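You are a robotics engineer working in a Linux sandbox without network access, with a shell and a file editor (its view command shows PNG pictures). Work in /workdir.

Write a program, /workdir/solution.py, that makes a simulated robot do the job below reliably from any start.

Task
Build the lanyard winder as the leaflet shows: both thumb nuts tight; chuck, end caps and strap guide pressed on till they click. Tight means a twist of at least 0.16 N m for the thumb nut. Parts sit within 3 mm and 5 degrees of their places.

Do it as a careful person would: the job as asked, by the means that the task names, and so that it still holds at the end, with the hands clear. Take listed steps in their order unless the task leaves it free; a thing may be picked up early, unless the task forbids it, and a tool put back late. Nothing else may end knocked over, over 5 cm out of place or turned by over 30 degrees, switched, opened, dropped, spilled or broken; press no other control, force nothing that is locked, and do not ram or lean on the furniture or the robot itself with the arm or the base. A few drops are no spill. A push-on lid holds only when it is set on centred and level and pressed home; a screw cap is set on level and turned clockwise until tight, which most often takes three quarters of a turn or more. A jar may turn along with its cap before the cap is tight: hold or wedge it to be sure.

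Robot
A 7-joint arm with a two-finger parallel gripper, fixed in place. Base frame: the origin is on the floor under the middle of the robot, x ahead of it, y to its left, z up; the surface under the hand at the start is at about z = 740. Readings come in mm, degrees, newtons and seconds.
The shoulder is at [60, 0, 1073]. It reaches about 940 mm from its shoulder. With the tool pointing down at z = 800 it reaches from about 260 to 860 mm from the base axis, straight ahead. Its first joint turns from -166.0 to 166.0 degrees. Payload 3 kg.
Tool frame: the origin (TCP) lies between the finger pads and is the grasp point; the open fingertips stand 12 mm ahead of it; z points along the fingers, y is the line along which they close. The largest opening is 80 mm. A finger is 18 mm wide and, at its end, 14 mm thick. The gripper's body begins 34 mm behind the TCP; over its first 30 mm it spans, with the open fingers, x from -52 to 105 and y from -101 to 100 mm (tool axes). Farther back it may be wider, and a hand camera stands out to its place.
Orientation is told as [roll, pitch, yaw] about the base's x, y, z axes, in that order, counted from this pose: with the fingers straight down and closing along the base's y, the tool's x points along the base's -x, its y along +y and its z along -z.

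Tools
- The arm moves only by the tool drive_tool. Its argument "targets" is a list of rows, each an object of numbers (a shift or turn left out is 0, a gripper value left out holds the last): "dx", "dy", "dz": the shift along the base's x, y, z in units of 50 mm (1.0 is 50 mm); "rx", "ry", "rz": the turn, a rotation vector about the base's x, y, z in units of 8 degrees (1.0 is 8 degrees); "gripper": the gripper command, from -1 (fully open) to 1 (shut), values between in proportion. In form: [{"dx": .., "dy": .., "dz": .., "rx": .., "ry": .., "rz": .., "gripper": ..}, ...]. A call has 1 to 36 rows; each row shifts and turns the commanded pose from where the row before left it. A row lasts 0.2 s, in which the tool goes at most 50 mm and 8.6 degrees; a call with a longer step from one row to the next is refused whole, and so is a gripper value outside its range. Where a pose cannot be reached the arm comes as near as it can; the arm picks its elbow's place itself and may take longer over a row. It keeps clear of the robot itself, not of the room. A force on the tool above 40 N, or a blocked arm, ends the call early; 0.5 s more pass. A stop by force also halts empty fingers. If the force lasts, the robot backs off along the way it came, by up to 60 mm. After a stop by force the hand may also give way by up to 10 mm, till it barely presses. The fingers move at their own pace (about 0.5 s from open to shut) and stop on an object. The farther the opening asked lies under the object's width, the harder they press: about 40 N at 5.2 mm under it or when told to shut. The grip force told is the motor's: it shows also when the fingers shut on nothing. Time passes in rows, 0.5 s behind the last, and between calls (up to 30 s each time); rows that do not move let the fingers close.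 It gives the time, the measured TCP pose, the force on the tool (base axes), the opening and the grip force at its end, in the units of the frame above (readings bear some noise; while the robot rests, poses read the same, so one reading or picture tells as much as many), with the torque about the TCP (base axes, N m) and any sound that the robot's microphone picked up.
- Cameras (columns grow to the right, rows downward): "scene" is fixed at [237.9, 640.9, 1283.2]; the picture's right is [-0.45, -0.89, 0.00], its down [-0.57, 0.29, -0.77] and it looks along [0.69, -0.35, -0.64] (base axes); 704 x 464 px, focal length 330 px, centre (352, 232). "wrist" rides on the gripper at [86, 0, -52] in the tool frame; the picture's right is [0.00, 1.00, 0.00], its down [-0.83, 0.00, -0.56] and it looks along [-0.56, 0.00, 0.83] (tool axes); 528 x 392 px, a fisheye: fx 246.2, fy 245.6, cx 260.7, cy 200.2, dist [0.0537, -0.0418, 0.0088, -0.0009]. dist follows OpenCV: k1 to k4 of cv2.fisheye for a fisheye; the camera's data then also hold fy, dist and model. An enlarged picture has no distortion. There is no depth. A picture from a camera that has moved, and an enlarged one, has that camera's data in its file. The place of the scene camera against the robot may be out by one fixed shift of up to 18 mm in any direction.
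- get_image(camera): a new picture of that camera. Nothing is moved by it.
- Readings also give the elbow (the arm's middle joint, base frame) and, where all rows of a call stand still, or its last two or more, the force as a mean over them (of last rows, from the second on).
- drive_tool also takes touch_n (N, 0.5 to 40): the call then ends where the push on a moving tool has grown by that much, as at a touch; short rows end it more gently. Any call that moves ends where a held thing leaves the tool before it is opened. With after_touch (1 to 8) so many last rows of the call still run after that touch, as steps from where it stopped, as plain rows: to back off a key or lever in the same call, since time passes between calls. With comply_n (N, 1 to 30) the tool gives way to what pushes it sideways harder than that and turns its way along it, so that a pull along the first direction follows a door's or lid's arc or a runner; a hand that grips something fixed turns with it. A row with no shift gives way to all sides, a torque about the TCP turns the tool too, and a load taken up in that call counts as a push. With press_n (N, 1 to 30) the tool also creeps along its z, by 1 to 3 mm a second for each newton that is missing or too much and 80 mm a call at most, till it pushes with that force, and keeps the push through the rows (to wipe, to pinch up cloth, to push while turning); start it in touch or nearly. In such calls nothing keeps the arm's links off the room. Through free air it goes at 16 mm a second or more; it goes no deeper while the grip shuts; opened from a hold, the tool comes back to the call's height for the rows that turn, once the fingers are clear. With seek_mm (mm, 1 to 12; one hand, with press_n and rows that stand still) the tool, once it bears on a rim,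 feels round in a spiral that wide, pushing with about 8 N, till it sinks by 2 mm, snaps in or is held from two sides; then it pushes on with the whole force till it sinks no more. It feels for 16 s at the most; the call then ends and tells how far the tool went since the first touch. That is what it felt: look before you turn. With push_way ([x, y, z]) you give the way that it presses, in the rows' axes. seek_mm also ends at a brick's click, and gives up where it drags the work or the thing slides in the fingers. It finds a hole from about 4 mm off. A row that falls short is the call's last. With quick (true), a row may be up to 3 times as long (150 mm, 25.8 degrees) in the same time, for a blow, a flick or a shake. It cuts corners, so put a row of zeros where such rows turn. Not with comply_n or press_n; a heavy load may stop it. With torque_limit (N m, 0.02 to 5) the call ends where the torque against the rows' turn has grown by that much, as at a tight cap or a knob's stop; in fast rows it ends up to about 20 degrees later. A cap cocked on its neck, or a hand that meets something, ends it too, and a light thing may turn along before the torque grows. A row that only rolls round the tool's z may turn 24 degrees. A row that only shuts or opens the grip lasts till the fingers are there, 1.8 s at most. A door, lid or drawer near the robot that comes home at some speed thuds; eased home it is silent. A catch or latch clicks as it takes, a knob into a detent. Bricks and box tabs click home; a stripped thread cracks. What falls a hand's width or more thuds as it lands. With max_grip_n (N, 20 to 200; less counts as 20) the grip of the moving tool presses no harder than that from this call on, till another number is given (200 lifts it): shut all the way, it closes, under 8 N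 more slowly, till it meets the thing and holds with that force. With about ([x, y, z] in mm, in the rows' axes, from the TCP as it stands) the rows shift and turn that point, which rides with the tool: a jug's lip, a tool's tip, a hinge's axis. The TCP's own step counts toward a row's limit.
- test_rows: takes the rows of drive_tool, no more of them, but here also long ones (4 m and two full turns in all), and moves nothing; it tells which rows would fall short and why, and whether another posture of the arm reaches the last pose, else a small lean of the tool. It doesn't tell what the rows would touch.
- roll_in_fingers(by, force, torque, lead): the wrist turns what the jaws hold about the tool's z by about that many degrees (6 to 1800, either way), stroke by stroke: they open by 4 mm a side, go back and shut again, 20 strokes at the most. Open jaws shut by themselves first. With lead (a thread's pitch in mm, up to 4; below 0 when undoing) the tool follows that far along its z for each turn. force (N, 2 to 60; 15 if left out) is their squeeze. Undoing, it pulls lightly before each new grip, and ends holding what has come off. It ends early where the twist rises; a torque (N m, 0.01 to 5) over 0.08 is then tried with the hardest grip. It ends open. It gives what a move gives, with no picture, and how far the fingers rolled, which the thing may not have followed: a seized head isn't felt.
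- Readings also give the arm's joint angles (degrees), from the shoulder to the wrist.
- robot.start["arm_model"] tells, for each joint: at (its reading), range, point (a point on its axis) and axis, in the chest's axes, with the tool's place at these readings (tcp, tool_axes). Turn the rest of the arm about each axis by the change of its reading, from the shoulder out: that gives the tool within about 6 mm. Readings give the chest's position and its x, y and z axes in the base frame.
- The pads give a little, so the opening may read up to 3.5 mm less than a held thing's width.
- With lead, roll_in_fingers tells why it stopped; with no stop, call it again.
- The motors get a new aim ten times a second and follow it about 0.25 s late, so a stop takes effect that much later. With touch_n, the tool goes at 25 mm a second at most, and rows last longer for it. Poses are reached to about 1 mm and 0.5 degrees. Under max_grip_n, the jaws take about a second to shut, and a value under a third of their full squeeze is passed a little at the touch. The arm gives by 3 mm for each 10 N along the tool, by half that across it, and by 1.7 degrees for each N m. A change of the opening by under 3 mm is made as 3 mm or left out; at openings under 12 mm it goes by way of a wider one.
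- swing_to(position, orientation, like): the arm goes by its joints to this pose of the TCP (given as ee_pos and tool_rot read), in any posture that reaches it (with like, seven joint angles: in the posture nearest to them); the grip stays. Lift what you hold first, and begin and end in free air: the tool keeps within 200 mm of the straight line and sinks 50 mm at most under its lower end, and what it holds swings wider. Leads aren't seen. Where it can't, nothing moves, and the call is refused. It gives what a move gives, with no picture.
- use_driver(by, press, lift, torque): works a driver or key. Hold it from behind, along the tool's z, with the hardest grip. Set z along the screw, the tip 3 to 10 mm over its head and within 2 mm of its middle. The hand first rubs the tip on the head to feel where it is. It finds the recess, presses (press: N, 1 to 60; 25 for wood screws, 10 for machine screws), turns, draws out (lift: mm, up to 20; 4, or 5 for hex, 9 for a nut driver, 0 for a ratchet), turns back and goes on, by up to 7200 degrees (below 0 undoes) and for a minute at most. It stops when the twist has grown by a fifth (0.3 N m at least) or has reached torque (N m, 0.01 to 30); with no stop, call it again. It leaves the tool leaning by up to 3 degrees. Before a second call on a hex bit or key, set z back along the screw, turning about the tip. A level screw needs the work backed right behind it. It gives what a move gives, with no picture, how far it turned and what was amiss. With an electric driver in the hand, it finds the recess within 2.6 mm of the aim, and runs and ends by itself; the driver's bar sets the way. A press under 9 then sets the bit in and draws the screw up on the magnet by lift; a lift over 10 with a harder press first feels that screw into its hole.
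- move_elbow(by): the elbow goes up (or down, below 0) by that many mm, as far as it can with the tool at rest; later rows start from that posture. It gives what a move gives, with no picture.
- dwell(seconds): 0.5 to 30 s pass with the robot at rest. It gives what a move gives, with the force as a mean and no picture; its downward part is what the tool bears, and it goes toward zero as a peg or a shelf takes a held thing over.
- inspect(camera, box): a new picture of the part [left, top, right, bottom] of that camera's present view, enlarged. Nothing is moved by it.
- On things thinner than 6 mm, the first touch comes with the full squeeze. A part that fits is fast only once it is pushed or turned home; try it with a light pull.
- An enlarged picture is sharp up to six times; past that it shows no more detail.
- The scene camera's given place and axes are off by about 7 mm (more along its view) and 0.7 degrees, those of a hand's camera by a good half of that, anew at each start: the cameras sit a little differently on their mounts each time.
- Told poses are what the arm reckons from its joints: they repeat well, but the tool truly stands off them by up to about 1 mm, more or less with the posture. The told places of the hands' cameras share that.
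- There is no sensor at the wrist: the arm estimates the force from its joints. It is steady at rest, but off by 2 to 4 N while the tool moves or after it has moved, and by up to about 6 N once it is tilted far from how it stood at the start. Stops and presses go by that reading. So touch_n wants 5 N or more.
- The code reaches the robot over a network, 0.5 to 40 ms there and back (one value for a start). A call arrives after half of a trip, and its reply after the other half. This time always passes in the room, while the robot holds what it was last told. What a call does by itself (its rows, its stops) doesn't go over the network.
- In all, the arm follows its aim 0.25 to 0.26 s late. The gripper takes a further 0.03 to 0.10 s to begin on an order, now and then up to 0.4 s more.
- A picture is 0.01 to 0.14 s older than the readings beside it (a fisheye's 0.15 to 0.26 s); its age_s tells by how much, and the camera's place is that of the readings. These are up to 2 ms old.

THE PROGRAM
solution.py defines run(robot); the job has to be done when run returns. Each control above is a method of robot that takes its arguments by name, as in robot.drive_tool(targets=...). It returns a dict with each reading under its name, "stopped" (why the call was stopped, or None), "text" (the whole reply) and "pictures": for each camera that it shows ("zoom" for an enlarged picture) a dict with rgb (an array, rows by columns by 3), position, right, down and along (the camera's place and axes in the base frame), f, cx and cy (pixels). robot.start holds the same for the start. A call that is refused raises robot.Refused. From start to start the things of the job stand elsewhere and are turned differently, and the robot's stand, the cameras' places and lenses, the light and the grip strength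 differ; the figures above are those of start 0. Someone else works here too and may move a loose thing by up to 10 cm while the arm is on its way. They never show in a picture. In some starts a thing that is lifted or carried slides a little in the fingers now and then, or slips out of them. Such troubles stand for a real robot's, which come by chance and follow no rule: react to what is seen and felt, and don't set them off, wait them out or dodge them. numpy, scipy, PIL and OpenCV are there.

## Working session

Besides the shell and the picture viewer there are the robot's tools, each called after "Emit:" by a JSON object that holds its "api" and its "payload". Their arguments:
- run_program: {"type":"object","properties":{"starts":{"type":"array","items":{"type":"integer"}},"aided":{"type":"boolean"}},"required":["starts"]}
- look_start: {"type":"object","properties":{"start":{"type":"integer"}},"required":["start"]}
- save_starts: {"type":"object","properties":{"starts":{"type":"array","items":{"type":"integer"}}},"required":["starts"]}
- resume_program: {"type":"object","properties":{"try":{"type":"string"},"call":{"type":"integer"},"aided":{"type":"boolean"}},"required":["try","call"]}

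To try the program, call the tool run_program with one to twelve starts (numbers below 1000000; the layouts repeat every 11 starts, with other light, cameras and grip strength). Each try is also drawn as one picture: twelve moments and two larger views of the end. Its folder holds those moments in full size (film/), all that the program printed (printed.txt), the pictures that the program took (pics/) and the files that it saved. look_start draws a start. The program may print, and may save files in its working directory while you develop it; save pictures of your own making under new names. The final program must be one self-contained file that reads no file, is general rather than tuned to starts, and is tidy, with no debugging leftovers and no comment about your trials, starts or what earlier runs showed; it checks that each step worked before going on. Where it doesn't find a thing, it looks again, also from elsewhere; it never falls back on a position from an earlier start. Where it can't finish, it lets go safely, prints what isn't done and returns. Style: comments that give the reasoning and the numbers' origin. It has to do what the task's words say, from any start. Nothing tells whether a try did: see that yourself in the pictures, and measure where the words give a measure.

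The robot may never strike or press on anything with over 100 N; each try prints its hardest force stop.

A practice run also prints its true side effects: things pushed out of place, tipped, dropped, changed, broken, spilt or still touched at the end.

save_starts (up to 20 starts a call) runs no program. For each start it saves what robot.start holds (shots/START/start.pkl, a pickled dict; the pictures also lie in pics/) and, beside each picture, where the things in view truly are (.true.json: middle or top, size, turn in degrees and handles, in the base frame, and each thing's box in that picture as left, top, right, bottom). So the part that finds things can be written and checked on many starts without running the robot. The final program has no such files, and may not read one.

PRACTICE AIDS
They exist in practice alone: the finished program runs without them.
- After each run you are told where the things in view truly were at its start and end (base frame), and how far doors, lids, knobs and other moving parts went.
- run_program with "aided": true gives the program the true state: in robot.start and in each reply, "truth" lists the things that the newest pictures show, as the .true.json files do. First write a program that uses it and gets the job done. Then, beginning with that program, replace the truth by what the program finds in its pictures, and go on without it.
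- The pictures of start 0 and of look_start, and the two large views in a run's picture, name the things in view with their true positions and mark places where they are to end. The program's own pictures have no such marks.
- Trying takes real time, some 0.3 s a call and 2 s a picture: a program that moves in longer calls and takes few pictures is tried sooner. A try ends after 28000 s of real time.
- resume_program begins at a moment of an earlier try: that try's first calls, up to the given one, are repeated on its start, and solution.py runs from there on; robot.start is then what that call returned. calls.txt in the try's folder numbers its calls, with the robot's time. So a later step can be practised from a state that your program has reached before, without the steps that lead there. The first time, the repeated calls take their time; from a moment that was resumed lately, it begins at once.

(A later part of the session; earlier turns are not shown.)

View /workdir/v/ends.png

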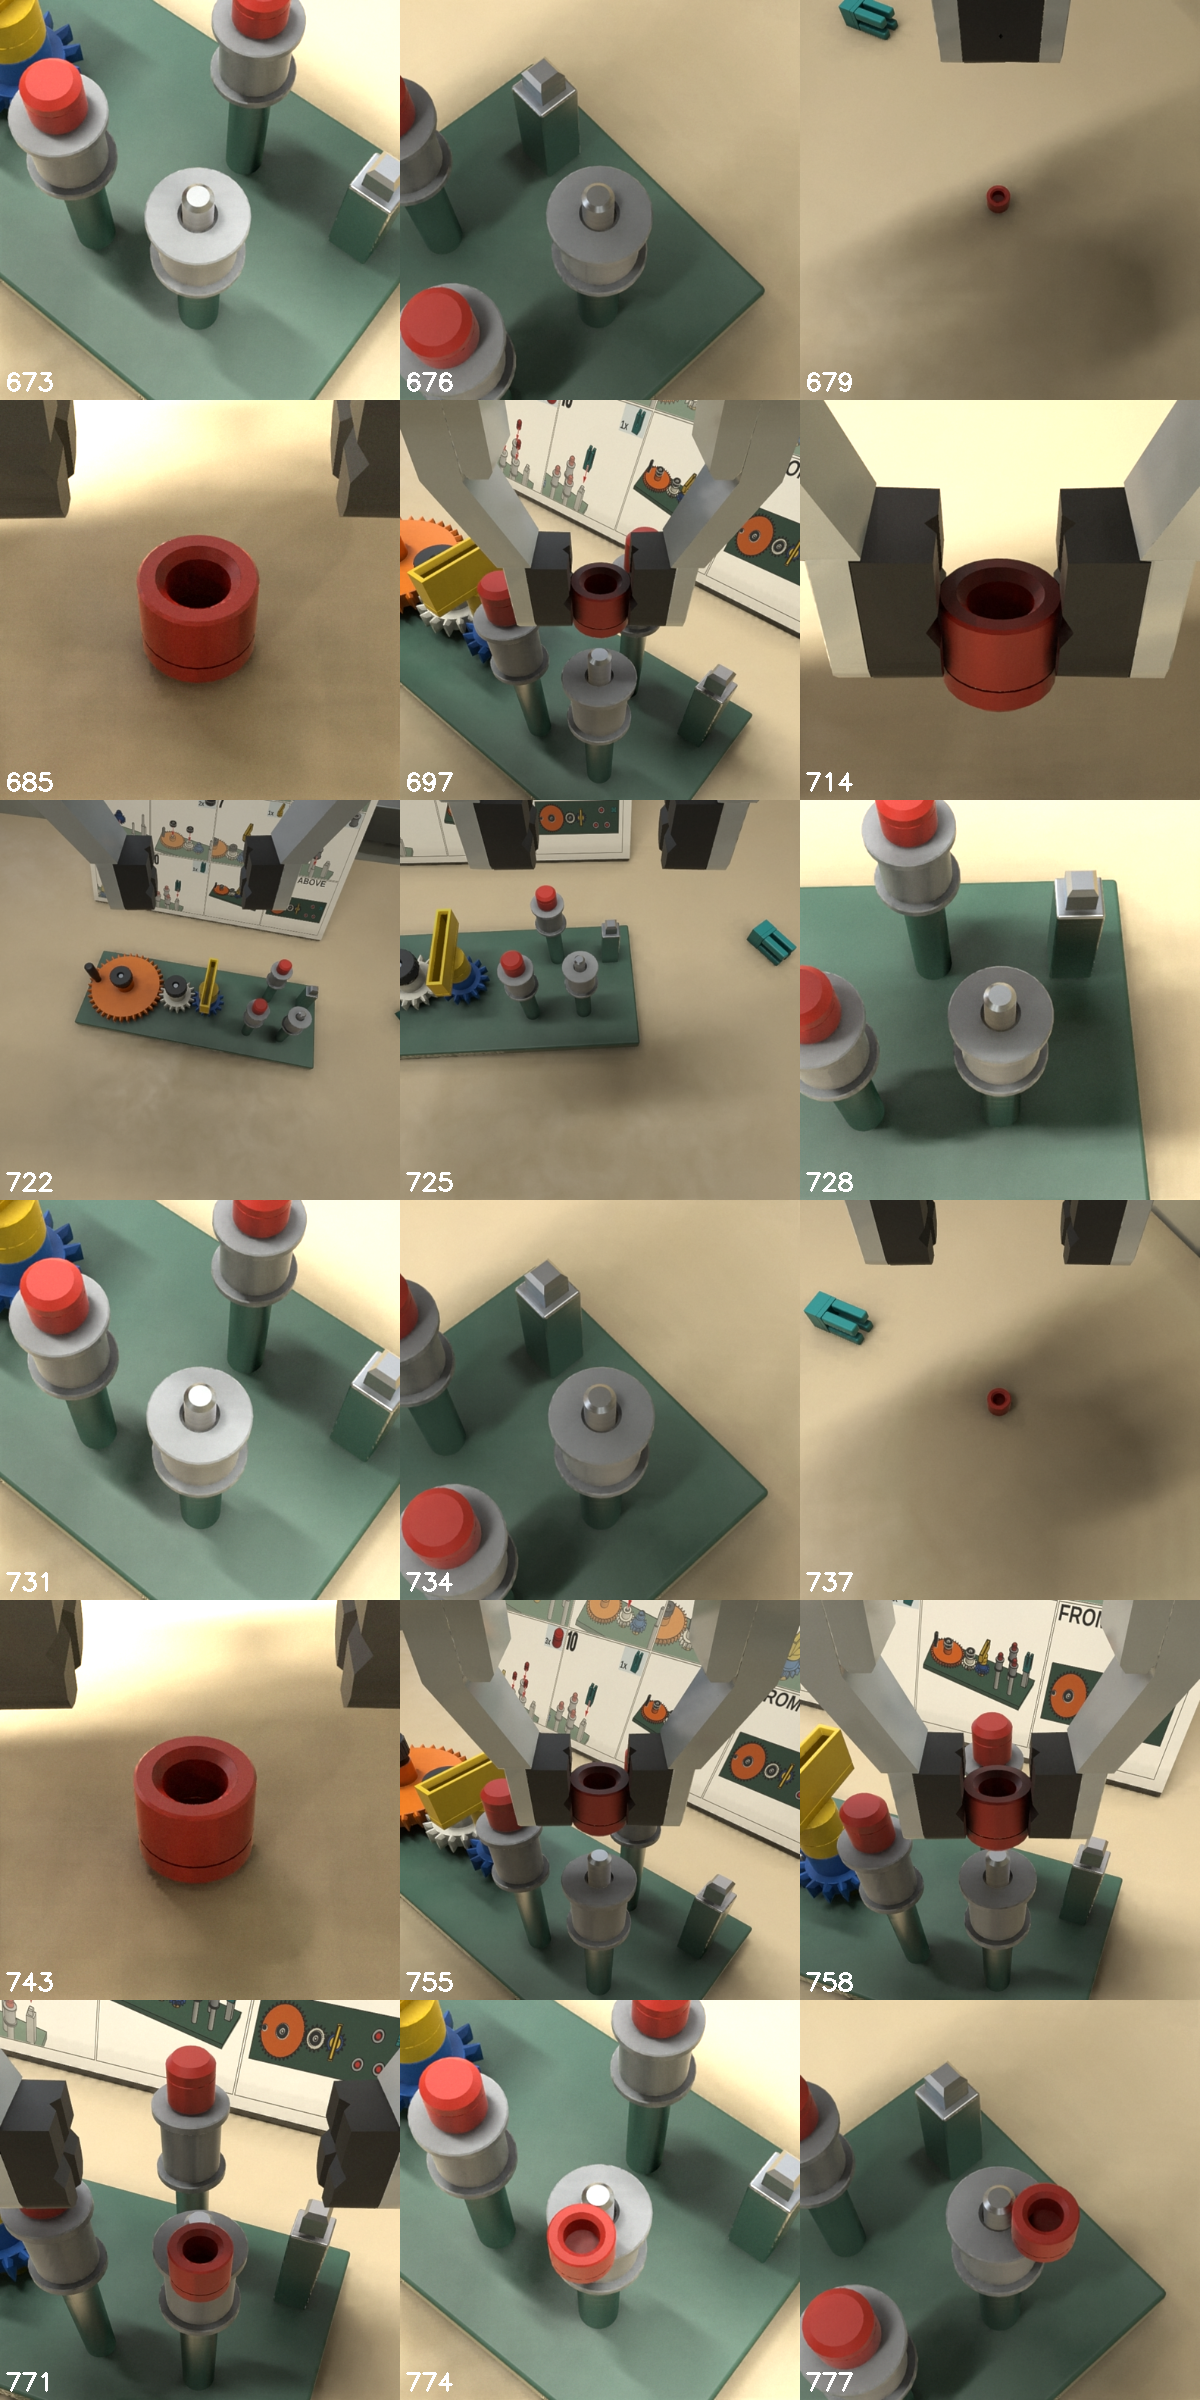

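```bash
cd /workdir && cat src/20_shapes.py
```

```text
# ---------------------------------------------------------------- shapes
# All sizes were measured on enlarged pictures of the kit, from several sides.


def line(a, b, spacing):
    """Points along a straight edge and its direction at each."""
    length = np.linalg.norm(b - a)
    count = int(np.clip(length / spacing, 2, 40))
    return a + np.outer((np.arange(count) + 0.5) / count, b - a), np.tile((b - a) / length, (count, 1))


class Solid:
    """A turned body, or with `longer` a block, given by (height, radius or half width) pairs.

    `longer` is how much more a block's half length along y is than its half width. `mouth` is the
    radius of a hole in the top face and `socket` that of one in the bottom face. The rims at the
    `soft` entries are too rounded or hidden to be looked for.
    """

    def __init__(self, profile, at=(0, 0), longer=None, mouth=0.0, socket=0.0, soft=()):
        self.z, self.r = np.array(profile, float).T
        self.at = np.array([at[0], at[1], 0.0])
        self.longer, self.mouth, self.socket, self.soft = longer, mouth, socket, soft

    def placed(self, x, y, z):
        solid = copy.copy(self)
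        solid.at, solid.z = self.at + (x, y, 0), self.z + z
        return solid

    def across(self, points):
        x, y = points[..., 0] - self.at[0], points[..., 1] - self.at[1]
        if self.longer is None:
            return np.hypot(x, y)
        return np.maximum(abs(x), abs(y) - self.longer)

    def contains(self, points, skin=0.15):
        z = points[..., 2]
        radius = np.interp(z, self.z + np.arange(len(self.z)) * 1e-6, self.r)
        return (z > self.z[0] + skin) & (z < self.z[-1] - skin) & (self.across(points) < radius - skin)

    def rim(self, z, r, count):
        if self.longer is None:
            a = np.arange(count) * 2 * np.pi / count
            return np.c_[r * np.cos(a), r * np.sin(a), np.full(count, z)] + self.at
        return np.array([[i * r, j * (r + self.longer), z] for i, j in ((1, 1), (-1, 1), (-1, -1), (1, -1))]) + self.at

    def hull(self):
        return np.vstack([self.rim(z, r, 24) for z, r in zip(self.z, self.r)])

    def cloud(self):
        """Points on its surface, at most 10 mm apart, to keep the hand away from."""
        levels = [(z, r) for z, r in zip(self.z, self.r)]
        levels += [(z, np.interp(z, self.z, self.r)) for z in np.arange(self.z[0] + 10, self.z[-1] - 4, 10)]
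        rims = [self.rim(z, r, int(8 + r)) for z, r in levels]
        if self.longer is not None:
            rims += [line(rim[j - 1], rim[j], 8)[0] for rim in rims for j in range(4)]
        return np.vstack(rims)

    def edges(self, eye, spacing):
        """Points and directions along the rims and, as seen from `eye`, the flanks."""
        pieces = [(np.zeros((0, 3)), np.zeros((0, 3)))]

        def circle(z, r):
            ring = self.rim(z, r, int(np.clip(6.3 * r / spacing, 12, 90)))
            return ring, np.cross([0, 0, 1 / r], ring - self.at)

        for i, (z, r) in enumerate(zip(self.z, self.r)):
            flank = i > 0 and z - self.z[i - 1] > 1.9 and r == self.r[i - 1]
            if self.longer is None:
                if i not in self.soft:
                    pieces.append(circle(z, r))
                sight = eye - self.at
                if flank and np.hypot(*sight[:2]) > r:
                    spread = math.acos(r / np.hypot(*sight[:2]))
                    for a in math.atan2(sight[1], sight[0]) + np.array([-spread, spread]):
                        foot = self.at + [r * math.cos(a), r * math.sin(a), self.z[i - 1]]
                        pieces.append(line(foot, foot + [0, 0, z - self.z[i - 1]], spacing))
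            else:
                corners = self.rim(z, r, 4)
                for j in range(4):
                    if i not in self.soft:
                        pieces.append(line(corners[j], corners[j - 1], spacing))
                    if flank:
                        pieces.append(line(corners[j], corners[j] - [0, 0, z - self.z[i - 1]], spacing))
        pieces += [circle(z, r) for z, r in ((self.z[-1], self.mouth), (self.z[0], self.socket)) if r]
        return np.vstack([p[0] for p in pieces]), np.vstack([p[1] for p in pieces])


class Lines:
    """Straight edges, given by their ends, that hide nothing."""

    def __init__(self, ends):
        self.ends = np.array(ends, float)
        self.at = self.ends.mean((0, 1))

    def contains(self, points):
        return np.zeros(points.shape[:-1], bool)

    def edges(self, eye, spacing):
        pieces = [line(a, b, spacing) for a, b in self.ends]
        return np.vstack([p[0] for p in pieces]), np.vstack([p[1] for p in pieces])


class Teeth(Lines):
    """A gear's teeth, 10 mm high, the first along x. Each has a narrow tip, and on both sides a ridge and eaves."""

    def __init__(self, count, root, tip):
        tooth = np.array([[(root, 0, 10), (tip, 0, 10)], [(tip, 0, 1), (tip, 0, 9)],
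                          [(root, 2.3, 7), (tip, 0.6, 8)], [(root, -2.3, 7), (tip, -0.6, 8)]])
        super().__init__(np.vstack([apply(turn(z=360 * k / count), tooth) for k in range(count)]))
        self.count = count

    def edges(self, eye, spacing):
        """The edges of the side that faces the eye."""
        points, ways = super().edges(eye, spacing)
        return (points, ways) if eye[2] > 5 else (points * (1, 1, -1) + (0, 0, 10), ways * (1, 1, -1))

    def hull(self):
        return self.ends[1::4].reshape(-1, 3)

    def cloud(self):
        return self.ends[:, 1]


# The base plate's frame: x along it from the crank's end, y toward the leaflet, z up from the table.
PLATE_HALF = (174.5, 64.5)
PLATE_TOP = 14.0
GEAR_POSTS = [(-110.4, 0.0), (-31.8, 0.0), (13.9, 0.0)]
ROLLER_POSTS = [(77.0, -30.0), (101.0, 28.0), (125.0, -30.0)]
GUIDE_POST = (152.9, 28.0)
PLATE = (
    [Solid([(0, PLATE_HALF[0]), (PLATE_TOP, PLATE_HALF[0])], longer=PLATE_HALF[1] - PLATE_HALF[0], soft=(0,))]
    + [Solid([(14, 6), (48.3, 6), (49.5, 4), (60.8, 4), (61.8, 3)], at, soft=(0, 2, 3)) for at in GEAR_POSTS[:2]]
    + [Solid([(14, 6), (47, 6), (49, 4)], GEAR_POSTS[2], soft=(0,))]
    + [Solid([(14, 7), (71.5, 7), (72, 4), (108.8, 4), (110, 2.85)], at, soft=(0, 2)) for at in ROLLER_POSTS]
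    + [Solid([(14, 7.8), (60, 7.8), (60, 5), (67.8, 5), (70, 3.6)], GUIDE_POST, longer=0, soft=(0,))])

PLATE_CLOUD = np.vstack([solid.cloud() for solid in PLATE[1:]] + [
    [(x, y, PLATE_TOP) for x in np.linspace(-175, 175, 36) for y in np.linspace(-65, 65, 14)]])

# The leaflet's frame: x along its lower edge from the middle, y toward its back. It is 420 x 300 mm, leans
# back by 28.6 degrees on a foot as deep as it leans, and is ruled into 4 x 3 fields under its title.
LEAFLET_FACE = shift(z=2) @ turn(x=-28.6)
LEAFLET_RULES = Lines(apply(
    LEAFLET_FACE, [[(x, 0, 6), (x, 0, 270)] for x in (-210, -202, -101, 0, 101, 202, 210)]
    + [[(-202, 0, z), (202, 0, z)] for z in (-1, 7, 95, 183, 271)]))
LEAFLET_CLOUD = np.vstack([
    apply(LEAFLET_FACE, [(x, 3, z) for x in np.linspace(-208, 208, 43) for z in np.linspace(0, 300, 31)]),
    [(x, y, -1) for x in (-208, 208) for y in np.linspace(5, 165, 17)]])
TABLE_END = Lines([[(0, -280, 0), (0, 0, 0)], [(0, 0, 0), (0, 280, 0)]])


class Kind:
    """A kind of part. Its frame has z up along its axis from its foot, as it sits on the winder.

    `tint` is its colour against the table's (see `Sighting`) as (palest, deepest, tolerance), and `light`
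    the range of its top's log lightness against the table's; both were read off pictures. `period` is the
    turn about z after which it looks the same (0 if round), `lying` the tilt at which it rests on its side;
    `either_way` tells that it has no top and bottom.
    """

    def __init__(self, name, solids, tint, light=(-9, 9), teeth=None, period=0.0, lying=90.0, either_way=False):
        self.name, self.solids, self.teeth, self.tint, self.light = name, solids, teeth, tint, light
        self.period, self.lying, self.either_way = period, lying, either_way
        self.tilts = (0, lying, 180)[:3 - either_way] if lying else (0,)
        self.shapes = solids + [teeth] * bool(teeth)
        self.hulls = [shape.hull() for shape in self.shapes]
        self.cloud = np.vstack([shape.cloud() for shape in self.shapes])
        self.hull = np.vstack(self.hulls)
        self.height = self.hull[:, 2].max()
        self.radius = np.hypot(*self.hull[:, :2].T).max()
        self.middle = np.array([0, 0, self.height / 2])

    def resting(self, place, yaw, tilt=0.0):
        """Its pose with its middle straight over `place`, a point of the surface that bears it."""
        pose = turn(z=yaw) @ turn(y=tilt) @ shift(*-self.middle)
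        return shift(*place) @ shift(z=-apply(pose, self.hull)[:, 2].min()) @ pose


class Wheel(Solid):
    """A gear without its teeth: the disc, the hub and whatever stands on the hub."""

    def __init__(self, root, *spigot):
        super().__init__([(0, root), (10, root), (10, 12.9), (24, 12.9), *spigot], mouth=6.3, socket=6.3)

    def edges(self, eye, spacing):
        """The teeth hide that rim of the disc which faces away from the eye."""
        self.soft = (0,) if eye[2] > self.z[:2].mean() else (1,)
        return super().edges(eye, spacing)


GREY = ((-0.06, 0.125), (-0.14, 0.28), 0.055)
HANDLE = Solid([(10, 4.8), (17, 4.8), (20, 6.2), (48, 6.2), (50, 4.2)], (-43, 0), soft=(1, 2, 3))
BUSH = Kind('brass bush', [Solid([(0, 10.85), (11, 10.85)], mouth=7.0, socket=7.0)],
            ((0.03, -0.26), (0.27, -1.2), 0.14), either_way=True)
CRANK = Kind('crank wheel', [Wheel(50.2), HANDLE], ((0.28, -0.02), (0.72, -1.0), 0.12),
             teeth=Teeth(36, 50.2, 56.5), period=360, lying=None)
WHITE = Kind('white gear', [Wheel(20.3)], ((-0.05, 0.095), (-0.11, 0.2), 0.045), (0.0, 9),
             teeth=Teeth(16, 20.3, 26.5), period=360 / 16, lying=134)
BLUE = Kind('blue gear', [Wheel(17.4, (24, 8.8), (32, 8.8))], ((-0.19, 0.41), (-0.75, 0.82), 0.12),
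            teeth=Teeth(14, 17.4, 23.5), period=360 / 14, lying=124)
NUT = Kind('thumb nut', [Solid([(0, 11), (3, 11), (3, 14.6), (14.6, 14.6), (15, 14.2)], mouth=5.1, socket=5.1,
                               soft=(1, 4))], GREY, (-9, -0.35))
CHUCK = Kind('chuck', [Solid([(0, 13), (21, 13)], socket=9.5), Solid([(21, 6.1), (42, 6.1)], longer=28.7)],
             ((0.04, -0.5), (0.17, -1.7), 0.11), period=180, lying=108)
ROLLER = Kind('roller', [Solid([(0, 13.5), (2.5, 13.5), (2.5, 11), (25.5, 11), (25.5, 13.5), (28, 13.5)],
                               mouth=5.2, socket=5.2)], GREY, (-0.4, 0.2), either_way=True)
CAP = Kind('end cap', [Solid([(0, 8), (12, 8), (14, 6)], socket=4.8)], ((0.46, -0.01), (0.95, 0.02), 0.17))
GUIDE = Kind('strap guide', [Solid([(0, 10), (15, 10)], longer=0)] + [
    Solid([(15, 3.4), (42, 3.4)], (6.2 * i, 6.2 * j), longer=0, soft=(0,)) for i in (-1, 1) for j in (-1, 1)],
    ((-0.42, 0.11), (-1.3, 0.21), 0.11), period=90)
KINDS = [CRANK, CHUCK, WHITE, BLUE, GUIDE, ROLLER, NUT, BUSH, CAP]  # From large to small.
```

```bash
cd /workdir && cat src/50_finding.py
```

```text
# ---------------------------------------------------------------- finding things


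def from_above(view, image, frame, xs, ys, z):
    """An image as it would look from straight above if all it shows lay at height z in `frame`."""
    x, y = np.meshgrid(xs, ys)
    pixels = view.project(apply(frame, np.dstack([x, y, np.full_like(x, z)]))).astype(np.float32) - 0.5
    return cv2.remap(image, pixels[..., 0], pixels[..., 1], cv2.INTER_LINEAR), view.inside(pixels)


def find_plate(view, table):
    """The plate's rough pose, as the green oblong of its size, and the share of it that is green."""
    xs, ys = np.arange(-200.0, 1100, 4), np.arange(-1000.0, 1000, 4)
    rgb, seen = from_above(view, view.rgb, np.eye(4), xs, ys, table + PLATE_TOP)
    rgb = rgb.astype(np.float32) + 8
    green = np.log(rgb[..., 1] / rgb[..., 0])
    # Its green-to-red ratio is some 0.4 over the table's in the shade, and half that under a sheen.
    green = np.clip((green - np.median(green[seen & (rgb.sum(2) > 150)]) - 0.08) / 0.14, 0, 1)
    green *= seen & (rgb[..., 1] > 0.9 * rgb[..., 2])
    grid = np.dstack(np.meshgrid(np.arange(-224.0, 225, 4), np.arange(-224.0, 225, 4)))
    best = (-1.0,)
    for yaw in range(0, 180, 2):
        outside = (abs(grid @ turn(z=yaw)[:2, :2]) - PLATE_HALF).max(-1)
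        body, border = outside < 0, (outside >= 0) & (outside < 25)
        match = cv2.filter2D(np.float32(green), -1, np.float32(body / body.sum() - border / border.sum()),
                             borderType=cv2.BORDER_CONSTANT)
        row, column = np.unravel_index(match.argmax(), match.shape)
        best = max(best, (match[row, column], xs[column], ys[row], yaw))
    return shift(best[1], best[2], table) @ turn(z=best[3]), best[0]


def fit_plate(view, solids, rough):
    """The plate's pose, with its ends the right way round, from a picture of all of it; and its agreement."""
    ranges = [(24, 3), (24, 3), None, None, None, (6, 1)]
    trials = [search_pose(view, solids, rough @ turn(z=yaw), ranges) for yaw in (0, 180)]
    return max((fit_pose([view], solids, trial[0], (10, 10, 6, 0, 0, 2)) for trial in trials), key=lambda fit: fit[1])


def calibrate_roughly(views, mount, plate):
    """The camera's mount and the plate's pose, shifted so that the plate keeps its place from view to view.

    A camera that sits 10 mm off moves the edges by some 30 pixels, which is more than a fit can follow.
    """
    terms, moves = [], []
    for view in views:
        seen = search_pose(view, PLATE, plate, [(30, 1)] * 2 + [None] * 4, blur=3)[0]
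        seen = fit_pose([view], PLATE, seen, (10, 10, 10, 0, 0, 1))[0]
        terms.append(np.c_[np.eye(3), -view.camera[:3, :3]])
        moves.append(difference(plate, seen)[0])
    # The cut-off leaves out a direction that the views are too much alike to tell.
    shifts = np.linalg.lstsq(np.vstack(terms), np.hstack(moves), rcond=0.02)[0]
    return mount @ shift(*shifts[3:]), shift(*shifts[:3]) @ plate


def calibrate(views, mount, plate):
    """The camera's true mount and the plate's pose, from views of the plate from several sides."""
    mount, plate = calibrate_roughly(views, mount, plate)

    def mount_at(x):
        return mount @ shift(*x[:3]) @ turn(*x[3:6])

    def outlines_at(x):
        for view in views:
            view.camera = view.tool @ mount_at(x)
        return [Outline(view, PLATE, nudged(plate, x[6:])) for view in views]

    # The camera is said to be off by some 4 mm, more along its view, and half a degree.
    x = fit_edges(outlines_at, lambda x: [inverse(view.tool @ mount_at(x)) @ nudged(plate, x[6:]) for view in views],
                  (4, 4, 7, 0.5, 0.5, 0.5, 5, 5, 3, 0.03, 0.03, 1), (14, 12, 9, 6, 4, 3, 2.5, 2.5))
    plate = nudged(plate, x[6:])
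    return mount_at(x), plate, np.mean([outline.agreement([plate])[0] for outline in outlines_at(x)])


def silhouette(view, clouds):
    """The pixels that these clouds of points span, each cloud taken as convex."""
    mask = np.zeros(view.rgb.shape[:2], np.uint8)
    for cloud in clouds:
        local = apply(inverse(view.camera), cloud)
        local = local[local[:, 2] > 8]
        if len(local) > 2:
            cv2.fillConvexPoly(mask, cv2.convexHull(view.pixels(local).astype(np.int32)), 1)
    return mask > 0


def grown(mask, pixels):
    return cv2.dilate(mask.astype(np.uint8), np.ones((2 * pixels + 1,) * 2)) > 0


class Sighting:
    """The colours in an enlarged picture, and the loose parts that they point to."""

    def __init__(self, view, scene, held=None):
        self.view, self.scene, self.colours = view, scene, {}
        self.held = [(held.kind.solids, view.tool @ held.pose)] if held else []
        columns, rows = np.meshgrid(*(np.arange(n) + 0.5 for n in view.rgb.shape[1::-1]))
        rays = np.dstack([(np.dstack([columns, rows]) - view.centre) / view.focal, np.ones_like(rows)])
        rays = rays @ view.camera[:3, :3].T
        self.ground = view.camera[:3, 3] + rays * ((scene.table - view.camera[2, 3])
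                                                   / np.minimum(rays[..., 2], -1e-3))[..., None]
        shapes = [(finger_solids(view.opening), view.tool), (PLATE[1:], scene.plate), *self.held]
        shapes += [(part.kind.solids, part.pose) for part in scene.mounted]
        hidden = silhouette(view, [apply(pose, solid.hull()) for solids, pose in shapes for solid in solids]
                            + [apply(scene.leaflet, LEAFLET_CLOUD)])
        # The table is some 800 mm deep, with the plate in its middle.
        self.open = (~grown(hidden, 2) & (scene.within_ends(self.ground) > 5)
                     & (abs(apply(inverse(scene.plate), self.ground)[..., 1]) < 400))
        self.bare = self.open & (scene.off_plate(self.ground) > 16)
        # Ratios of red and blue to green, taken against the table's, withstand shadows and colour casts.
        logs = np.log(cv2.GaussianBlur(view.rgb.astype(np.float32), (0, 0), 1.2) + 8)
        self.light, self.tints = logs.mean(2), logs[..., ::2] - logs[..., 1:2]
        if scene.tint is None or self.bare.mean() > 0.4:
            scene.tint = np.median(self.tints[self.bare], 0)
        self.tints = self.tints - scene.tint

    def coloured(self, kind):
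        """The pixels whose colour lies near the stretch from this kind's palest to its deepest."""
        if kind not in self.colours:
            off, span = self.tints - kind.tint[0], np.subtract(kind.tint[1], kind.tint[0])
            # The plate's green is like the strap guide's palest.
            share = np.clip(off @ span / (span @ span), 0.3 * ~self.bare * (kind is GUIDE), 1)
            self.colours[kind] = np.linalg.norm(off - share[..., None] * span, axis=2) < kind.tint[2]
        return self.colours[kind]

    def covered(self, kind, pose):
        return silhouette(self.view, [apply(pose, hull) for hull in kind.hulls])

    def colour_match(self, kind, pose):
        """How much better the kind's colour fills an outline than the ring round it; less if too light or dark."""
        shape = self.covered(kind, pose)
        filled = shape & self.open & self.coloured(kind)
        if filled.sum() < 12 or (shape & self.open).sum() < 0.35 * shape.sum():
            return 0.0
        width = max(2, round(0.15 * math.sqrt(shape.sum())))
        ring = grown(shape, 3 * width) & ~grown(shape, width) & self.open
        table = self.light[ring & self.bare] if (ring & self.bare).sum() > 50 else self.light[self.bare]
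        light = np.percentile(self.light[filled], 80) - np.median(table) if table.size else np.mean(kind.light)
        match = filled.sum() / (shape & self.open).sum() - (ring & self.coloured(kind)).sum() / (ring.sum() + 1)
        return match * max(0.0, 1 - abs(light - np.clip(light, *kind.light)) / 0.3)

    def shows(self, part):
        """Whether the part, if it is still there, must be seen."""
        inside = self.view.inside(self.view.project(apply(part.pose, part.kind.hull)), 6).all()
        return inside and self.open[self.covered(part.kind, part.pose)].mean() > 0.9

    def candidates(self, kind, taken):
        """The middles of the patches that have this kind's colour and about its size."""
        seen = self.ground[self.open]
        xs, ys = (np.arange(seen[:, k].min() - 20, seen[:, k].max() + 20, 1.5) for k in (0, 1))
        patches, _ = from_above(self.view, np.float32(self.coloured(kind) & self.open & ~taken), np.eye(4), xs, ys,
                                self.scene.table + min(kind.height / 2, 12))
        size = 2 * round(kind.radius / 1.5) + 1
        fill = cv2.GaussianBlur(cv2.blur(patches, (size, size)), (0, 0), 2)
        fill -= cv2.blur(patches, (3 * size, 3 * size))
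        peaks = np.argwhere((fill == cv2.dilate(fill, np.ones((size, size)))) & (fill > 0.16))
        peaks = sorted(peaks, key=lambda peak: -fill[tuple(peak)])[:8]
        return [np.array([xs[column], ys[row], 0.0]) for row, column in peaks]

    def identify(self, kind, point):
        """The likeliest way in which a part of this kind rests near a point, by edges and colour; or None.

        A part in plain view scores 1.1 to 1.4 of the 1.5 possible; under 0.75 the match may be chance.
        """
        best = None
        for pose, edges, handicap in attitudes(self.view, self.scene, kind, point, 6 + 0.2 * kind.radius, self.held):
            colour = self.colour_match(kind, pose)
            score = edges + 0.5 * colour
            if edges > 0.35 and colour > 0.05 and score > 0.75 and (best is None or score - handicap > best.score):
                best = Part(kind, pose, score - handicap)
            if best and best.score > 1.15:
                break
        return best

    def parts(self):
        """All loose parts in the picture; the larger kinds claim their pixels first."""
        found, taken = [], np.zeros_like(self.open)
        wanted = self.scene.unmounted()
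        for kind in [kind for kind in KINDS if kind in wanted and self.open.any()]:
            points = self.candidates(kind, taken)
            # A glint can rob brass of its colour, so the places where parts were last seen are tried too.
            points += [part.middle for part in self.scene.loose if part.kind is kind and self.shows(part)
                       and all(math.dist(part.middle[:2], point[:2]) > 6 for point in points)]
            for point in points:
                part = self.identify(kind, point)
                if part:
                    found.append(part)
                    if part.score > 1.1 or kind is CRANK:
                        taken |= grown(self.covered(kind, part.pose), 2)
        # Of two finds that share their place, or most of their pixels, only the better is real.
        parts, taken = [], np.zeros_like(self.open)
        for part in sorted(found, key=lambda part: -part.score):
            shape = self.covered(part.kind, part.pose)
            if (part.kind in wanted and taken[shape].mean() < 0.5
                    and all(np.linalg.norm(other.middle - part.middle) > 15 for other in parts)):
                parts.append(part)
                wanted.remove(part.kind)
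                taken |= shape
        return parts


def spin_gear(view, kind, pose, others, anew=True):
    """A gear's pose turned about its axis till the crank's handle (if sought `anew`) and then the teeth fit."""
    others = [(kind.solids[:1], pose), *others]
    if kind is CRANK and anew:
        pose = max((search_pose(view, [HANDLE], pose @ turn(z=yaw), [None] * 5 + [(15, 1)], others, axes=pose, blur=1)
                    for yaw in range(0, 360, 30)), key=lambda trial: trial[1])[0]
    pitch = 360 / kind.teeth.count
    return search_pose(view, [kind.teeth], pose, [None] * 5 + [(pitch / 2, pitch / 40)], others, axes=pose, blur=1)[0]


def locate(view, kind, poses, slack, swing, others):
    """A resting part's pose within `slack` mm and `swing` degrees of one of some poses, and its agreement."""
    solids = kind.solids[:1] if kind.teeth else kind.solids
    pixel = np.linalg.norm(view.camera[:3, 3] - poses[0][:3, 3]) / view.focal[0]
    # Teeth run across the rim and would blot it out in a blurred picture, so gears are searched finely.
    step = max(2 * pixel, slack / (20 if kind.teeth else 7))
    turns = (swing, min(np.degrees(step / kind.radius), swing / 3)) if swing else None
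    trials = [search_pose(view, solids, pose, [(slack, step), (slack, step), None, None, None, turns],
                          others, kind.middle, blur=round(0.6 * step / pixel)) for pose in poses]
    pose = max(trials, key=lambda trial: trial[1])[0]
    pose, edges = fit_pose([view], solids, pose, (3, 3, 0.4, 0, 0, 5 * bool(swing)), others, kind.middle,
                           reaches=np.geomspace(max(1.5 * step / pixel, 4), 2.5, 5))
    if kind.teeth:
        pose = spin_gear(view, kind, pose, others)
        toothed = Outline(view, kind.shapes, pose, others).agreement([pose])[0]
        # From afar the teeth blur, so the body alone may agree better. An overturned gear shows so little of its
        # body, though, that this may match by chance: there it counts for at most 0.25 more than the whole.
        edges = np.clip(edges, toothed, toothed + 0.25 if tilt_of(pose) > 20 else 1)
    return pose, edges


def attitudes(view, scene, kind, point, slack, others=()):
    """For a part standing, lying and on its head near a point: its best pose, the agreement and a handicap."""
    place = scene.surface_under(point)
    others = [*others] + [(scene.winder, scene.plate)] * bool(scene.off_plate(point) < 120)
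    for tilt in kind.tilts:
        if tilt == kind.lying:
            period = 360 / (1 + kind.either_way)
        else:
            period = 0 if kind.teeth else kind.period
        poses = [kind.resting(place, yaw, tilt) for yaw in np.arange(0, period or 1, 30)]
        # An unusual attitude has to fit clearly better.
        usual = kind.lying if kind in (CHUCK, GUIDE) else 0
        yield *locate(view, kind, poses, slack, 15 * bool(period), others), 0.08 * (tilt != usual)


def colour_spots(views, scene, kind, spot):
    """The points in space near a spot where the pictures agree on a patch of this kind's colour and size."""
    xs, ys = (spot[k] + np.arange(-180.0, 181, 3) for k in (0, 1))
    zs, votes = scene.table + np.arange(6.0, 80, 3), 0
    things = [([solid], scene.plate) for solid in PLATE[1:]]
    things += [(part.kind.solids, part.pose) for part in scene.mounted + scene.loose]
    for view in views:
        colour = Sighting(view, scene).coloured(kind)
        patches = colour & ~silhouette(view, [apply(scene.leaflet, LEAFLET_CLOUD)])
        # Known things of a like colour are blotted out.
        for solids, pose in [*things, (finger_solids(view.opening), view.tool)]:
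            shape = silhouette(view, [apply(pose, solid.hull()) for solid in solids])
            if (colour & shape).sum() > 0.4 * shape.sum():
                patches &= ~grown(shape, 2)
        size = 2 * round(0.9 * kind.radius * view.focal[0] / np.linalg.norm(view.camera[:3, 3] - spot)) + 1
        fill = cv2.blur(np.float32(patches), (size, size)) - cv2.blur(np.float32(patches), (3 * size, 3 * size))
        fill = cv2.GaussianBlur(fill, (0, 0), size / 8)
        votes += np.array([from_above(view, fill, np.eye(4), xs, ys, z)[0] for z in zs]) / len(views)
    peaks = np.argwhere((votes == maximum_filter(votes, 9)) & (votes > 0.15))
    return [np.array([xs[i], ys[j], zs[k]]) for k, j, i in sorted(peaks, key=lambda peak: -votes[tuple(peak)])[:5]]


def find_askew(views, scene, kind, spot):
    """A part near a spot in any attitude and at any height, from pictures from several sides; or None."""
    solids = kind.solids[:1] if kind.teeth else kind.solids
    centre, others = solids[0].cloud().mean(0) if kind.teeth else kind.middle, [(scene.winder, scene.plate)]
    pitch, slack = 10 if kind is CRANK else 20, 4 + kind.radius / 4
    turns = [turn(z=yaw) @ turn(y=tilt) @ turn(z=spin) @ shift(*-centre)
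             for tilt in range(0, 61 if kind is CRANK else 91 if kind.either_way else 181, pitch)
             for yaw in np.linspace(0, 360, round(360 / pitch * math.sin(math.radians(tilt))) + 1, endpoint=False)
             for spin in (np.arange(0, kind.period, 22.5) if kind in (CHUCK, GUIDE) else [0])]

    def rough(point, pose):
        """Each picture may shift the part sideways by itself; the shifts are then averaged."""
        trials = [search_pose(view, solids, shift(*point) @ pose, [(slack, slack / 5)] * 2 + [None] * 4,
                              axes=view.camera, blur=round(slack / 5)) for view in views]
        return sum(trial[1] for trial in trials), moved_to(pose, np.mean([trial[0][:3, 3] for trial in trials], 0))

    for point in colour_spots(views, scene, kind, spot):
        guesses = sorted((rough(point, pose) for pose in turns), key=lambda guess: -guess[0])[:8]
        fits = [fit_pose(views, solids, pose, (4, 4, 4, 10, 10, 10), others, centre, reaches=(9, 7, 5, 4, 3, 2.5, 2.5))
                for _, pose in guesses]
        pose, edges = max(fits, key=lambda fit: fit[1])
        part = Part(kind, spin_gear(views[0], kind, pose, others) if kind.teeth else pose, 1.0, askew=True)
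        if edges > 0.42 and part.bottom > scene.table - 3 and all(
                np.linalg.norm(other.middle - part.middle) > 9 for other in scene.mounted + scene.loose):
            return part
    return None


def winder_in(view, scene, post, others):
    """The plate's pose as one picture near a post shows it, and its agreement.

    Measuring a part against this pose cancels the arm's and the camera's errors there.
    """
    guess = search_pose(view, scene.winder, scene.plate, [(3.5, 0.5)] * 2 + [None] * 4, others, blur=3)[0]
    return fit_pose([view], scene.winder, guess, (1.5, 1.5, 0.7, 0, 0, 0.15), others, (*post, 40))


def seen_on_post(view, scene, step):
    """The pose of the step's part somewhere on its post, its height over its seat, and its agreement."""
    kind = step.kind
    plate = winder_in(view, scene, step.post, [(kind.solids, scene.plate @ shift(*step.post, step.foot))])[0]
    seat, others = plate @ shift(*step.post, step.foot), [(scene.winder, plate)]
    shapes = kind.solids[:1] if kind.teeth else kind.solids
    turns = (kind.period / 2, 3) if kind in (CHUCK, GUIDE) else None
    ranges = [None, None, (step.rise / 2 + 1, 0.5), None, None, turns]
    pose = search_pose(view, shapes, shift(z=step.rise / 2) @ seat, ranges, others, blur=3)[0]
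    pose, agreement = fit_pose([view], shapes, pose, (0.3, 0.3, 1, 0, 0, 3 * bool(turns)), others)
    pose = spin_gear(view, kind, pose, others) if kind.teeth else pose
    return pose, pose[2, 3] - seat[2, 3], agreement
```

```bash
cd /workdir && cat src/30_vision.py; cat dev/lib.py; sed -n 266,284p src/80_job.py
```

```text
# ---------------------------------------------------------------- fitting shapes to pictures

# Where the readings put the hand's camera in the tool frame (columns: right, down, along).
TOLD_MOUNT = np.array([[0, -0.8271, -0.5621, 86.7], [1, 0, 0, 0], [0, -0.5621, 0.8271, -53.0], [0, 0, 0, 1]])


class View:
    """One picture of the hand's camera, with the tool's pose at that moment."""

    def __init__(self, picture, mount, opening):
        axes = np.array([picture['right'], picture['down'], picture['along']], float).T
        told = shift(*picture['position'])
        told[:3, :3] = Rotation.from_matrix(axes).as_matrix()
        self.tool = told @ inverse(TOLD_MOUNT)
        self.camera = self.tool @ mount
        self.opening = opening
        self.rgb = picture['rgb']
        self.focal = np.array([picture['f'], picture.get('fy', picture['f'])])
        self.centre = np.array([picture['cx'], picture['cy']])
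        self.fisheye = picture.get('dist') if picture.get('model') == 'fisheye' else None
        # The square root evens out the grain between light and dark areas.
        self.tone = cv2.GaussianBlur(np.sqrt(self.rgb.astype(np.float32) + 8) * 16, (0, 0), 0.8)
        self.fields = {}

    def pixels(self, local):
        """Where points given in the camera's frame appear."""
        if self.fisheye is None:
            return local[..., :2] / np.maximum(local[..., 2:], 1e-6) * self.focal + self.centre
        off = np.maximum(np.linalg.norm(local[..., :2], axis=-1, keepdims=True), 1e-9)
        angle = np.arctan2(off, local[..., 2:])
        bent = angle * (1 + sum(k * angle ** (2 * i + 2) for i, k in enumerate(self.fisheye)))
        return local[..., :2] / off * bent * self.focal + self.centre

    def project(self, points):
        return self.pixels(apply(inverse(self.camera), points))

    def inside(self, pixels, border=4):
        return np.all((pixels > border) & (pixels < np.array(self.rgb.shape[1::-1]) - border), axis=-1)

    def edge_field(self, blur):
        """Each pixel's edge direction as a doubled angle; its length nears 1 on any clear edge."""
        if blur not in self.fields:
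            gx, gy = (cv2.Sobel(self.tone, cv2.CV_32F, *d, scale=0.125) for d in ((1, 0), (0, 1)))
            xx, yy, xy = (gx * gx).sum(2), (gy * gy).sum(2), (gx * gy).sum(2)
            field = np.dstack([xx - yy, 2 * xy]) / (xx + yy + 6.0)[..., None]
            self.fields[blur] = cv2.GaussianBlur(field, (0, 0), blur) if blur else field
        return self.fields[blur]

    def find_edges(self, pixels, normals, reach):
        """For each pixel the nearest clear edge along its normal, and how far to trust it."""
        steps = np.arange(-reach - 1, reach + 1.01, 0.5)
        track = pixels[:, None] + normals[:, None] * steps[None, :, None] - 0.5
        tones = np.stack([map_coordinates(self.tone[..., c], [track[..., 1], track[..., 0]], order=1, mode='nearest')
                          for c in range(3)], -1)
        slope = np.linalg.norm(tones[:, 2:] - tones[:, :-2], axis=2)
        mid, steps = slope[:, 1:-1], steps[2:-2]
        merit = np.minimum(mid, 12) * (mid >= slope[:, 2:]) * (mid >= slope[:, :-2]) * np.exp(-(steps / reach) ** 2)
        best, row = merit.argmax(1), np.arange(len(pixels))
        before, peak, after = (slope[row, best + k] for k in range(3))
        offset = steps[best] + np.clip(0.25 * (before - after) / np.minimum(before - 2 * peak + after, -1e-6), -1, 1)
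        return pixels + normals * offset[:, None], np.minimum(peak / 8, 1) * (peak > 2.5) * (merit[row, best] > 0)


def finger_solids(opening):
    """The two fingers in the tool frame: pad and tip, then the part that widens toward the body."""
    pieces = ((-7, 12.2, 0, 15), (-20, -7, 8, 16), (-40, -20, 10, 18))
    return [Solid([(low, 9.5), (high, 9.5)], (0, side * (opening / 2 + inner + thick / 2)), longer=thick / 2 - 9.5)
            for side in (-1, 1) for low, high, inner, thick in pieces]


class Outline:
    """The edges of a shape that a view shows, given the shape's pose and what may hide it."""

    def __init__(self, view, solids, pose, others=(), spacing=5.0):
        self.view = view
        eye = apply(inverse(pose), view.camera[:3, 3])
        millimetres = np.linalg.norm(eye - solids[0].at) / view.focal[0]
        parts = [solid.edges(eye, spacing * millimetres) for solid in solids]
        points, ways = (np.vstack([part[k] for part in parts]) for k in (0, 1))
        keep = view.inside(view.project(apply(pose, points)))
        points, ways = points[keep], ways[keep]
        # An edge point is hidden if its line of sight runs through a solid; near the point it is probed finely.
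        sight = eye - points
        length = np.linalg.norm(sight, axis=1, keepdims=True)
        reach = np.minimum(np.r_[np.geomspace(0.3, 12, 16), np.arange(15, 330, 4)], length)
        rays = points[:, None] + (sight / length)[:, None] * reach[..., None]
        seen = np.ones(len(points), bool)
        for group, place in [(solids, pose), (finger_solids(view.opening), view.tool), *others]:
            local = apply(inverse(place) @ pose, rays)
            for solid in group:
                seen[seen] = ~solid.contains(local[seen]).any(1)
        self.points, self.ways = points[seen], ways[seen]

    def trace(self, to_camera):
        """Pixels and normals of the edges under one pose in the camera's frame, or under many."""
        spin, place = np.swapaxes(to_camera[..., :3, :3], -1, -2), to_camera[..., None, :3, 3]
        pixels = self.view.pixels(self.points @ spin + place)
        along = self.view.pixels((self.points + 0.1 * self.ways) @ spin + place) - pixels
        along /= np.linalg.norm(along, axis=-1, keepdims=True) + 1e-12
        return pixels, np.stack([-along[..., 1], along[..., 0]], -1)

    def agreement(self, poses, blur=0.0):
        """How well the picture's edges run along the shape's: about 0 by chance, 1 at best."""
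        field, scores = self.view.edge_field(blur), []
        if not len(self.points):
            return np.zeros(len(poses))
        for first in range(0, len(poses), 500):
            pixels, normals = self.trace(inverse(self.view.camera) @ np.array(poses[first:first + 500]))
            u = np.clip(pixels[..., 0].astype(int), 0, field.shape[1] - 1)
            v = np.clip(pixels[..., 1].astype(int), 0, field.shape[0] - 1)
            nx, ny, found = normals[..., 0], normals[..., 1], field[v, u]
            scores.append(((found[..., 0] * (nx * nx - ny * ny) + found[..., 1] * 2 * nx * ny)
                           * self.view.inside(pixels, 1)).mean(1))
        return np.concatenate(scores)


def fit_edges(outlines_at, to_camera, spread, reaches):
    """Robust least squares of edge distances over some unknowns that start at 0.

    `outlines_at(x)` gives the outlines and `to_camera(x)` their poses in their cameras' frames;
    `spread` is how far each unknown is expected to be from 0, `reaches` the search widths in pixels.
    """
    spread = np.array(spread, float)
    x = np.zeros(len(spread))
    for round_, reach in enumerate(reaches):
        if round_ % 3 == 0:
            outlines = outlines_at(x)
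        found = []
        for outline, pose in zip(outlines, to_camera(x)):
            pixels, normals = outline.trace(pose)
            found.append((normals, *outline.view.find_edges(pixels, normals, reach)))

        def misses(values):
            return np.concatenate([((o.trace(pose)[0] - edge) * normals).sum(1)
                                   for o, pose, (normals, edge, _) in zip(outlines, to_camera(values), found)])

        miss, trust = misses(x), np.concatenate([f[2] for f in found])
        slopes = np.array([(misses(x + 0.01 * unit) - miss) / 0.01 for unit in np.eye(len(x))]).T
        step = np.zeros(len(x))
        for _ in range(6):
            # Neighbouring edge points err together, so each counts as 2 pixels uncertain.
            weight = trust / 4 / (1 + ((miss + slopes @ step) / (reach / 4)) ** 2)
            step = -np.linalg.solve(slopes.T @ (slopes * weight[:, None]) + np.diag(spread ** -2),
                                    slopes.T @ (weight * miss) + x / spread ** 2)
        x = x + step
    return x


def nudged(pose, x, pivot=(0, 0, 0), axes=np.eye(4)):
    """A pose shifted by x[:3] and turned by x[3:] about its point `pivot`, both along `axes`."""
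    frame = moved_to(axes, apply(pose, pivot))
    return frame @ shift(*x[:3]) @ turn(*x[3:]) @ inverse(frame) @ pose


def fit_pose(views, solids, pose, spread, others=(), pivot=(0, 0, 0), axes=np.eye(4), reaches=(8, 6, 4, 3, 2.5)):
    """The pose near `pose` at which the shape's edges lie on the pictures', and their agreement.

    `spread` is how far the three shifts and the three turns may be off; `others` may hide the shape.
    """
    def at(x):
        return nudged(pose, x, pivot, axes)

    def outlines_at(x):
        return [Outline(view, solids, at(x), others) for view in views]

    best = fit_edges(outlines_at, lambda x: [inverse(view.camera) @ at(x) for view in views],
                     np.maximum(spread, 1e-4), reaches)
    return at(best), float(np.mean([o.agreement([at(best)])[0] for o in outlines_at(best)]))


def search_pose(view, solids, pose, ranges, others=(), pivot=(0, 0, 0), axes=np.eye(4), blur=2.0):
    """The best pose on a grid, and its score; `ranges` gives (half width, step) for each unknown to search."""
    grids = [np.arange(-round(r[0] / r[1]), round(r[0] / r[1]) + 1) * r[1] if r else [0.0] for r in ranges]
    turned = np.array([nudged(pose, (0, 0, 0, *spin), pivot, axes) for spin in itertools.product(*grids[3:])])
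    steps = np.array(list(itertools.product(*grids[:3]))) @ axes[:3, :3].T
    poses = np.repeat(turned, len(steps), 0)
    poses[:, :3, 3] += np.tile(steps, (len(turned), 1))
    scores = Outline(view, solids, pose, others, spacing=9.0).agreement(poses, blur)
    return poses[scores.argmax()], scores.max()
import glob,pickle,json,time,sys
import numpy as np,cv2
for f in sorted(glob.glob('/workdir/src/*.py')): exec(compile(open(f).read(),f,'exec'))
np.set_printoptions(precision=2,suppress=True,linewidth=160)
def survey(S): return pickle.load(open(f'/workdir/runs/008_start{S}/survey.pkl','rb'))
def truth(S):
    out=[]
    for n in ('scene','wrist'):
        for t in json.load(open(f'/workdir/shots/{S%11}/pics/000_{n}.true.json'))['things']:
            if not any(o['name']==t['name'] and o['centre']==t['centre'] for o in out): out.append(t)
    return out
def draw(view,items,scale=1,col=(255,0,255),im=None):
    if im is None: im=cv2.resize(view.rgb[...,::-1].copy(),None,fx=scale,fy=scale,interpolation=cv2.INTER_CUBIC)
    for solids,pose in items:
        o=Outline(view,solids,pose,spacing=4)
        for u,v in view.project(apply(pose,o.points))*scale: 
            if 0<=int(v)<im.shape[0] and 0<=int(u)<im.shape[1]: im[int(v),int(u)]=col
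    return im
def sheet(ims,cols,out,rot=True):
    h=max(i.shape[0] for i in ims);w=max(i.shape[1] for i in ims); rows=(len(ims)+cols-1)//cols
    M=np.zeros((h*rows,w*cols,3),np.uint8)
    for k,i in enumerate(ims):
        if rot: i=i[::-1,::-1]
        M[k//cols*h:k//cols*h+i.shape[0],k%cols*w:k%cols*w+i.shape[1]]=i
    cv2.imwrite('/workdir/v/'+out+'.png',M)
NAMES={'brass bush':BUSH,'crank wheel':CRANK,'white gear':WHITE,'blue gear':BLUE,'thumb nut':NUT,'card chuck':CHUCK,'guide roller':ROLLER,'end cap':CAP,'strap guide':GUIDE}
def truth_parts(things):
    out=[]
    for t in things:
        if t['name'] in NAMES:
            k=NAMES[t['name']]; out.append((k,shift(*t['centre'])@turn(z=t['yaw'])@turn(y=t['tilt'])@shift(*-k.middle)))
    return out
def scene_of(S):
    cal=pickle.load(open('/workdir/dev/cal.pkl','rb')); M,P=cal[S]
    sc=Scene(np.array([60,0,1073.])); sc.plate=P; sc.leaflet=pickle.load(open('/workdir/dev/leaf.pkl','rb'))[S]
    sc.ends=[P@shift(615,0,0),P@turn(z=180)@shift(615,0,0)]
    return sc,M
def load(f):
    st=pickle.load(open(f,'rb')); sc=Scene(st['shoulder']); P=lambda p: Part(KINDS[p[0]],p[1],p[2])
    sc.plate,sc.leaflet,sc.tint,sc.ends=st['plate'],st['leaflet'],st['tint'],st['ends']
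    sc.mounted,sc.loose=[P(p) for p in st['mounted']],[P(p) for p in st['loose']]
    sc.winder+=[s.placed(*t.post,t.foot) for t in STEPS[:len(sc.mounted)] for s in t.kind.solids]
    v=View(st['picture'],st['mount'],st['opening']) if 'picture' in st else None
    return sc,v,st['held'] and P(st['held']),st
def bright(im): return np.clip(im*(170/max(np.percentile(im,70),40)),0,255).astype(np.uint8)
        part.put(pose if kind.teeth and part.upright else change @ part.pose)
        return change @ grasp.tool

    def pick(self, part, grasp):
        """Takes a part, unless it turns out to lie otherwise than it seemed; tells whether it is held."""
        arm, scene, kind = self.arm, self.scene, part.kind
        scene.shunned.append(grasp.tool)
        arm.grip(grasp.opening)
        self.travel(hover_over(part, grasp))
        tool = grasp.tool if part.askew else self.look_closely(part, grasp)
        if tool is None:
            scene.shunned.pop()
            return False
        if not (arm.move(raised(tool, hover_over(part, grasp)[2, 3] - tool[2, 3] - 4), 4, touch_n=10)
                and arm.move(raised(tool, 5), 4, touch_n=10)):
            raise Setback(f'the hand met something on its way to the {kind.name}')
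        if not arm.feel(tool):
            arm.move(raised(arm.pose, 1), 1)
        arm.close()
```

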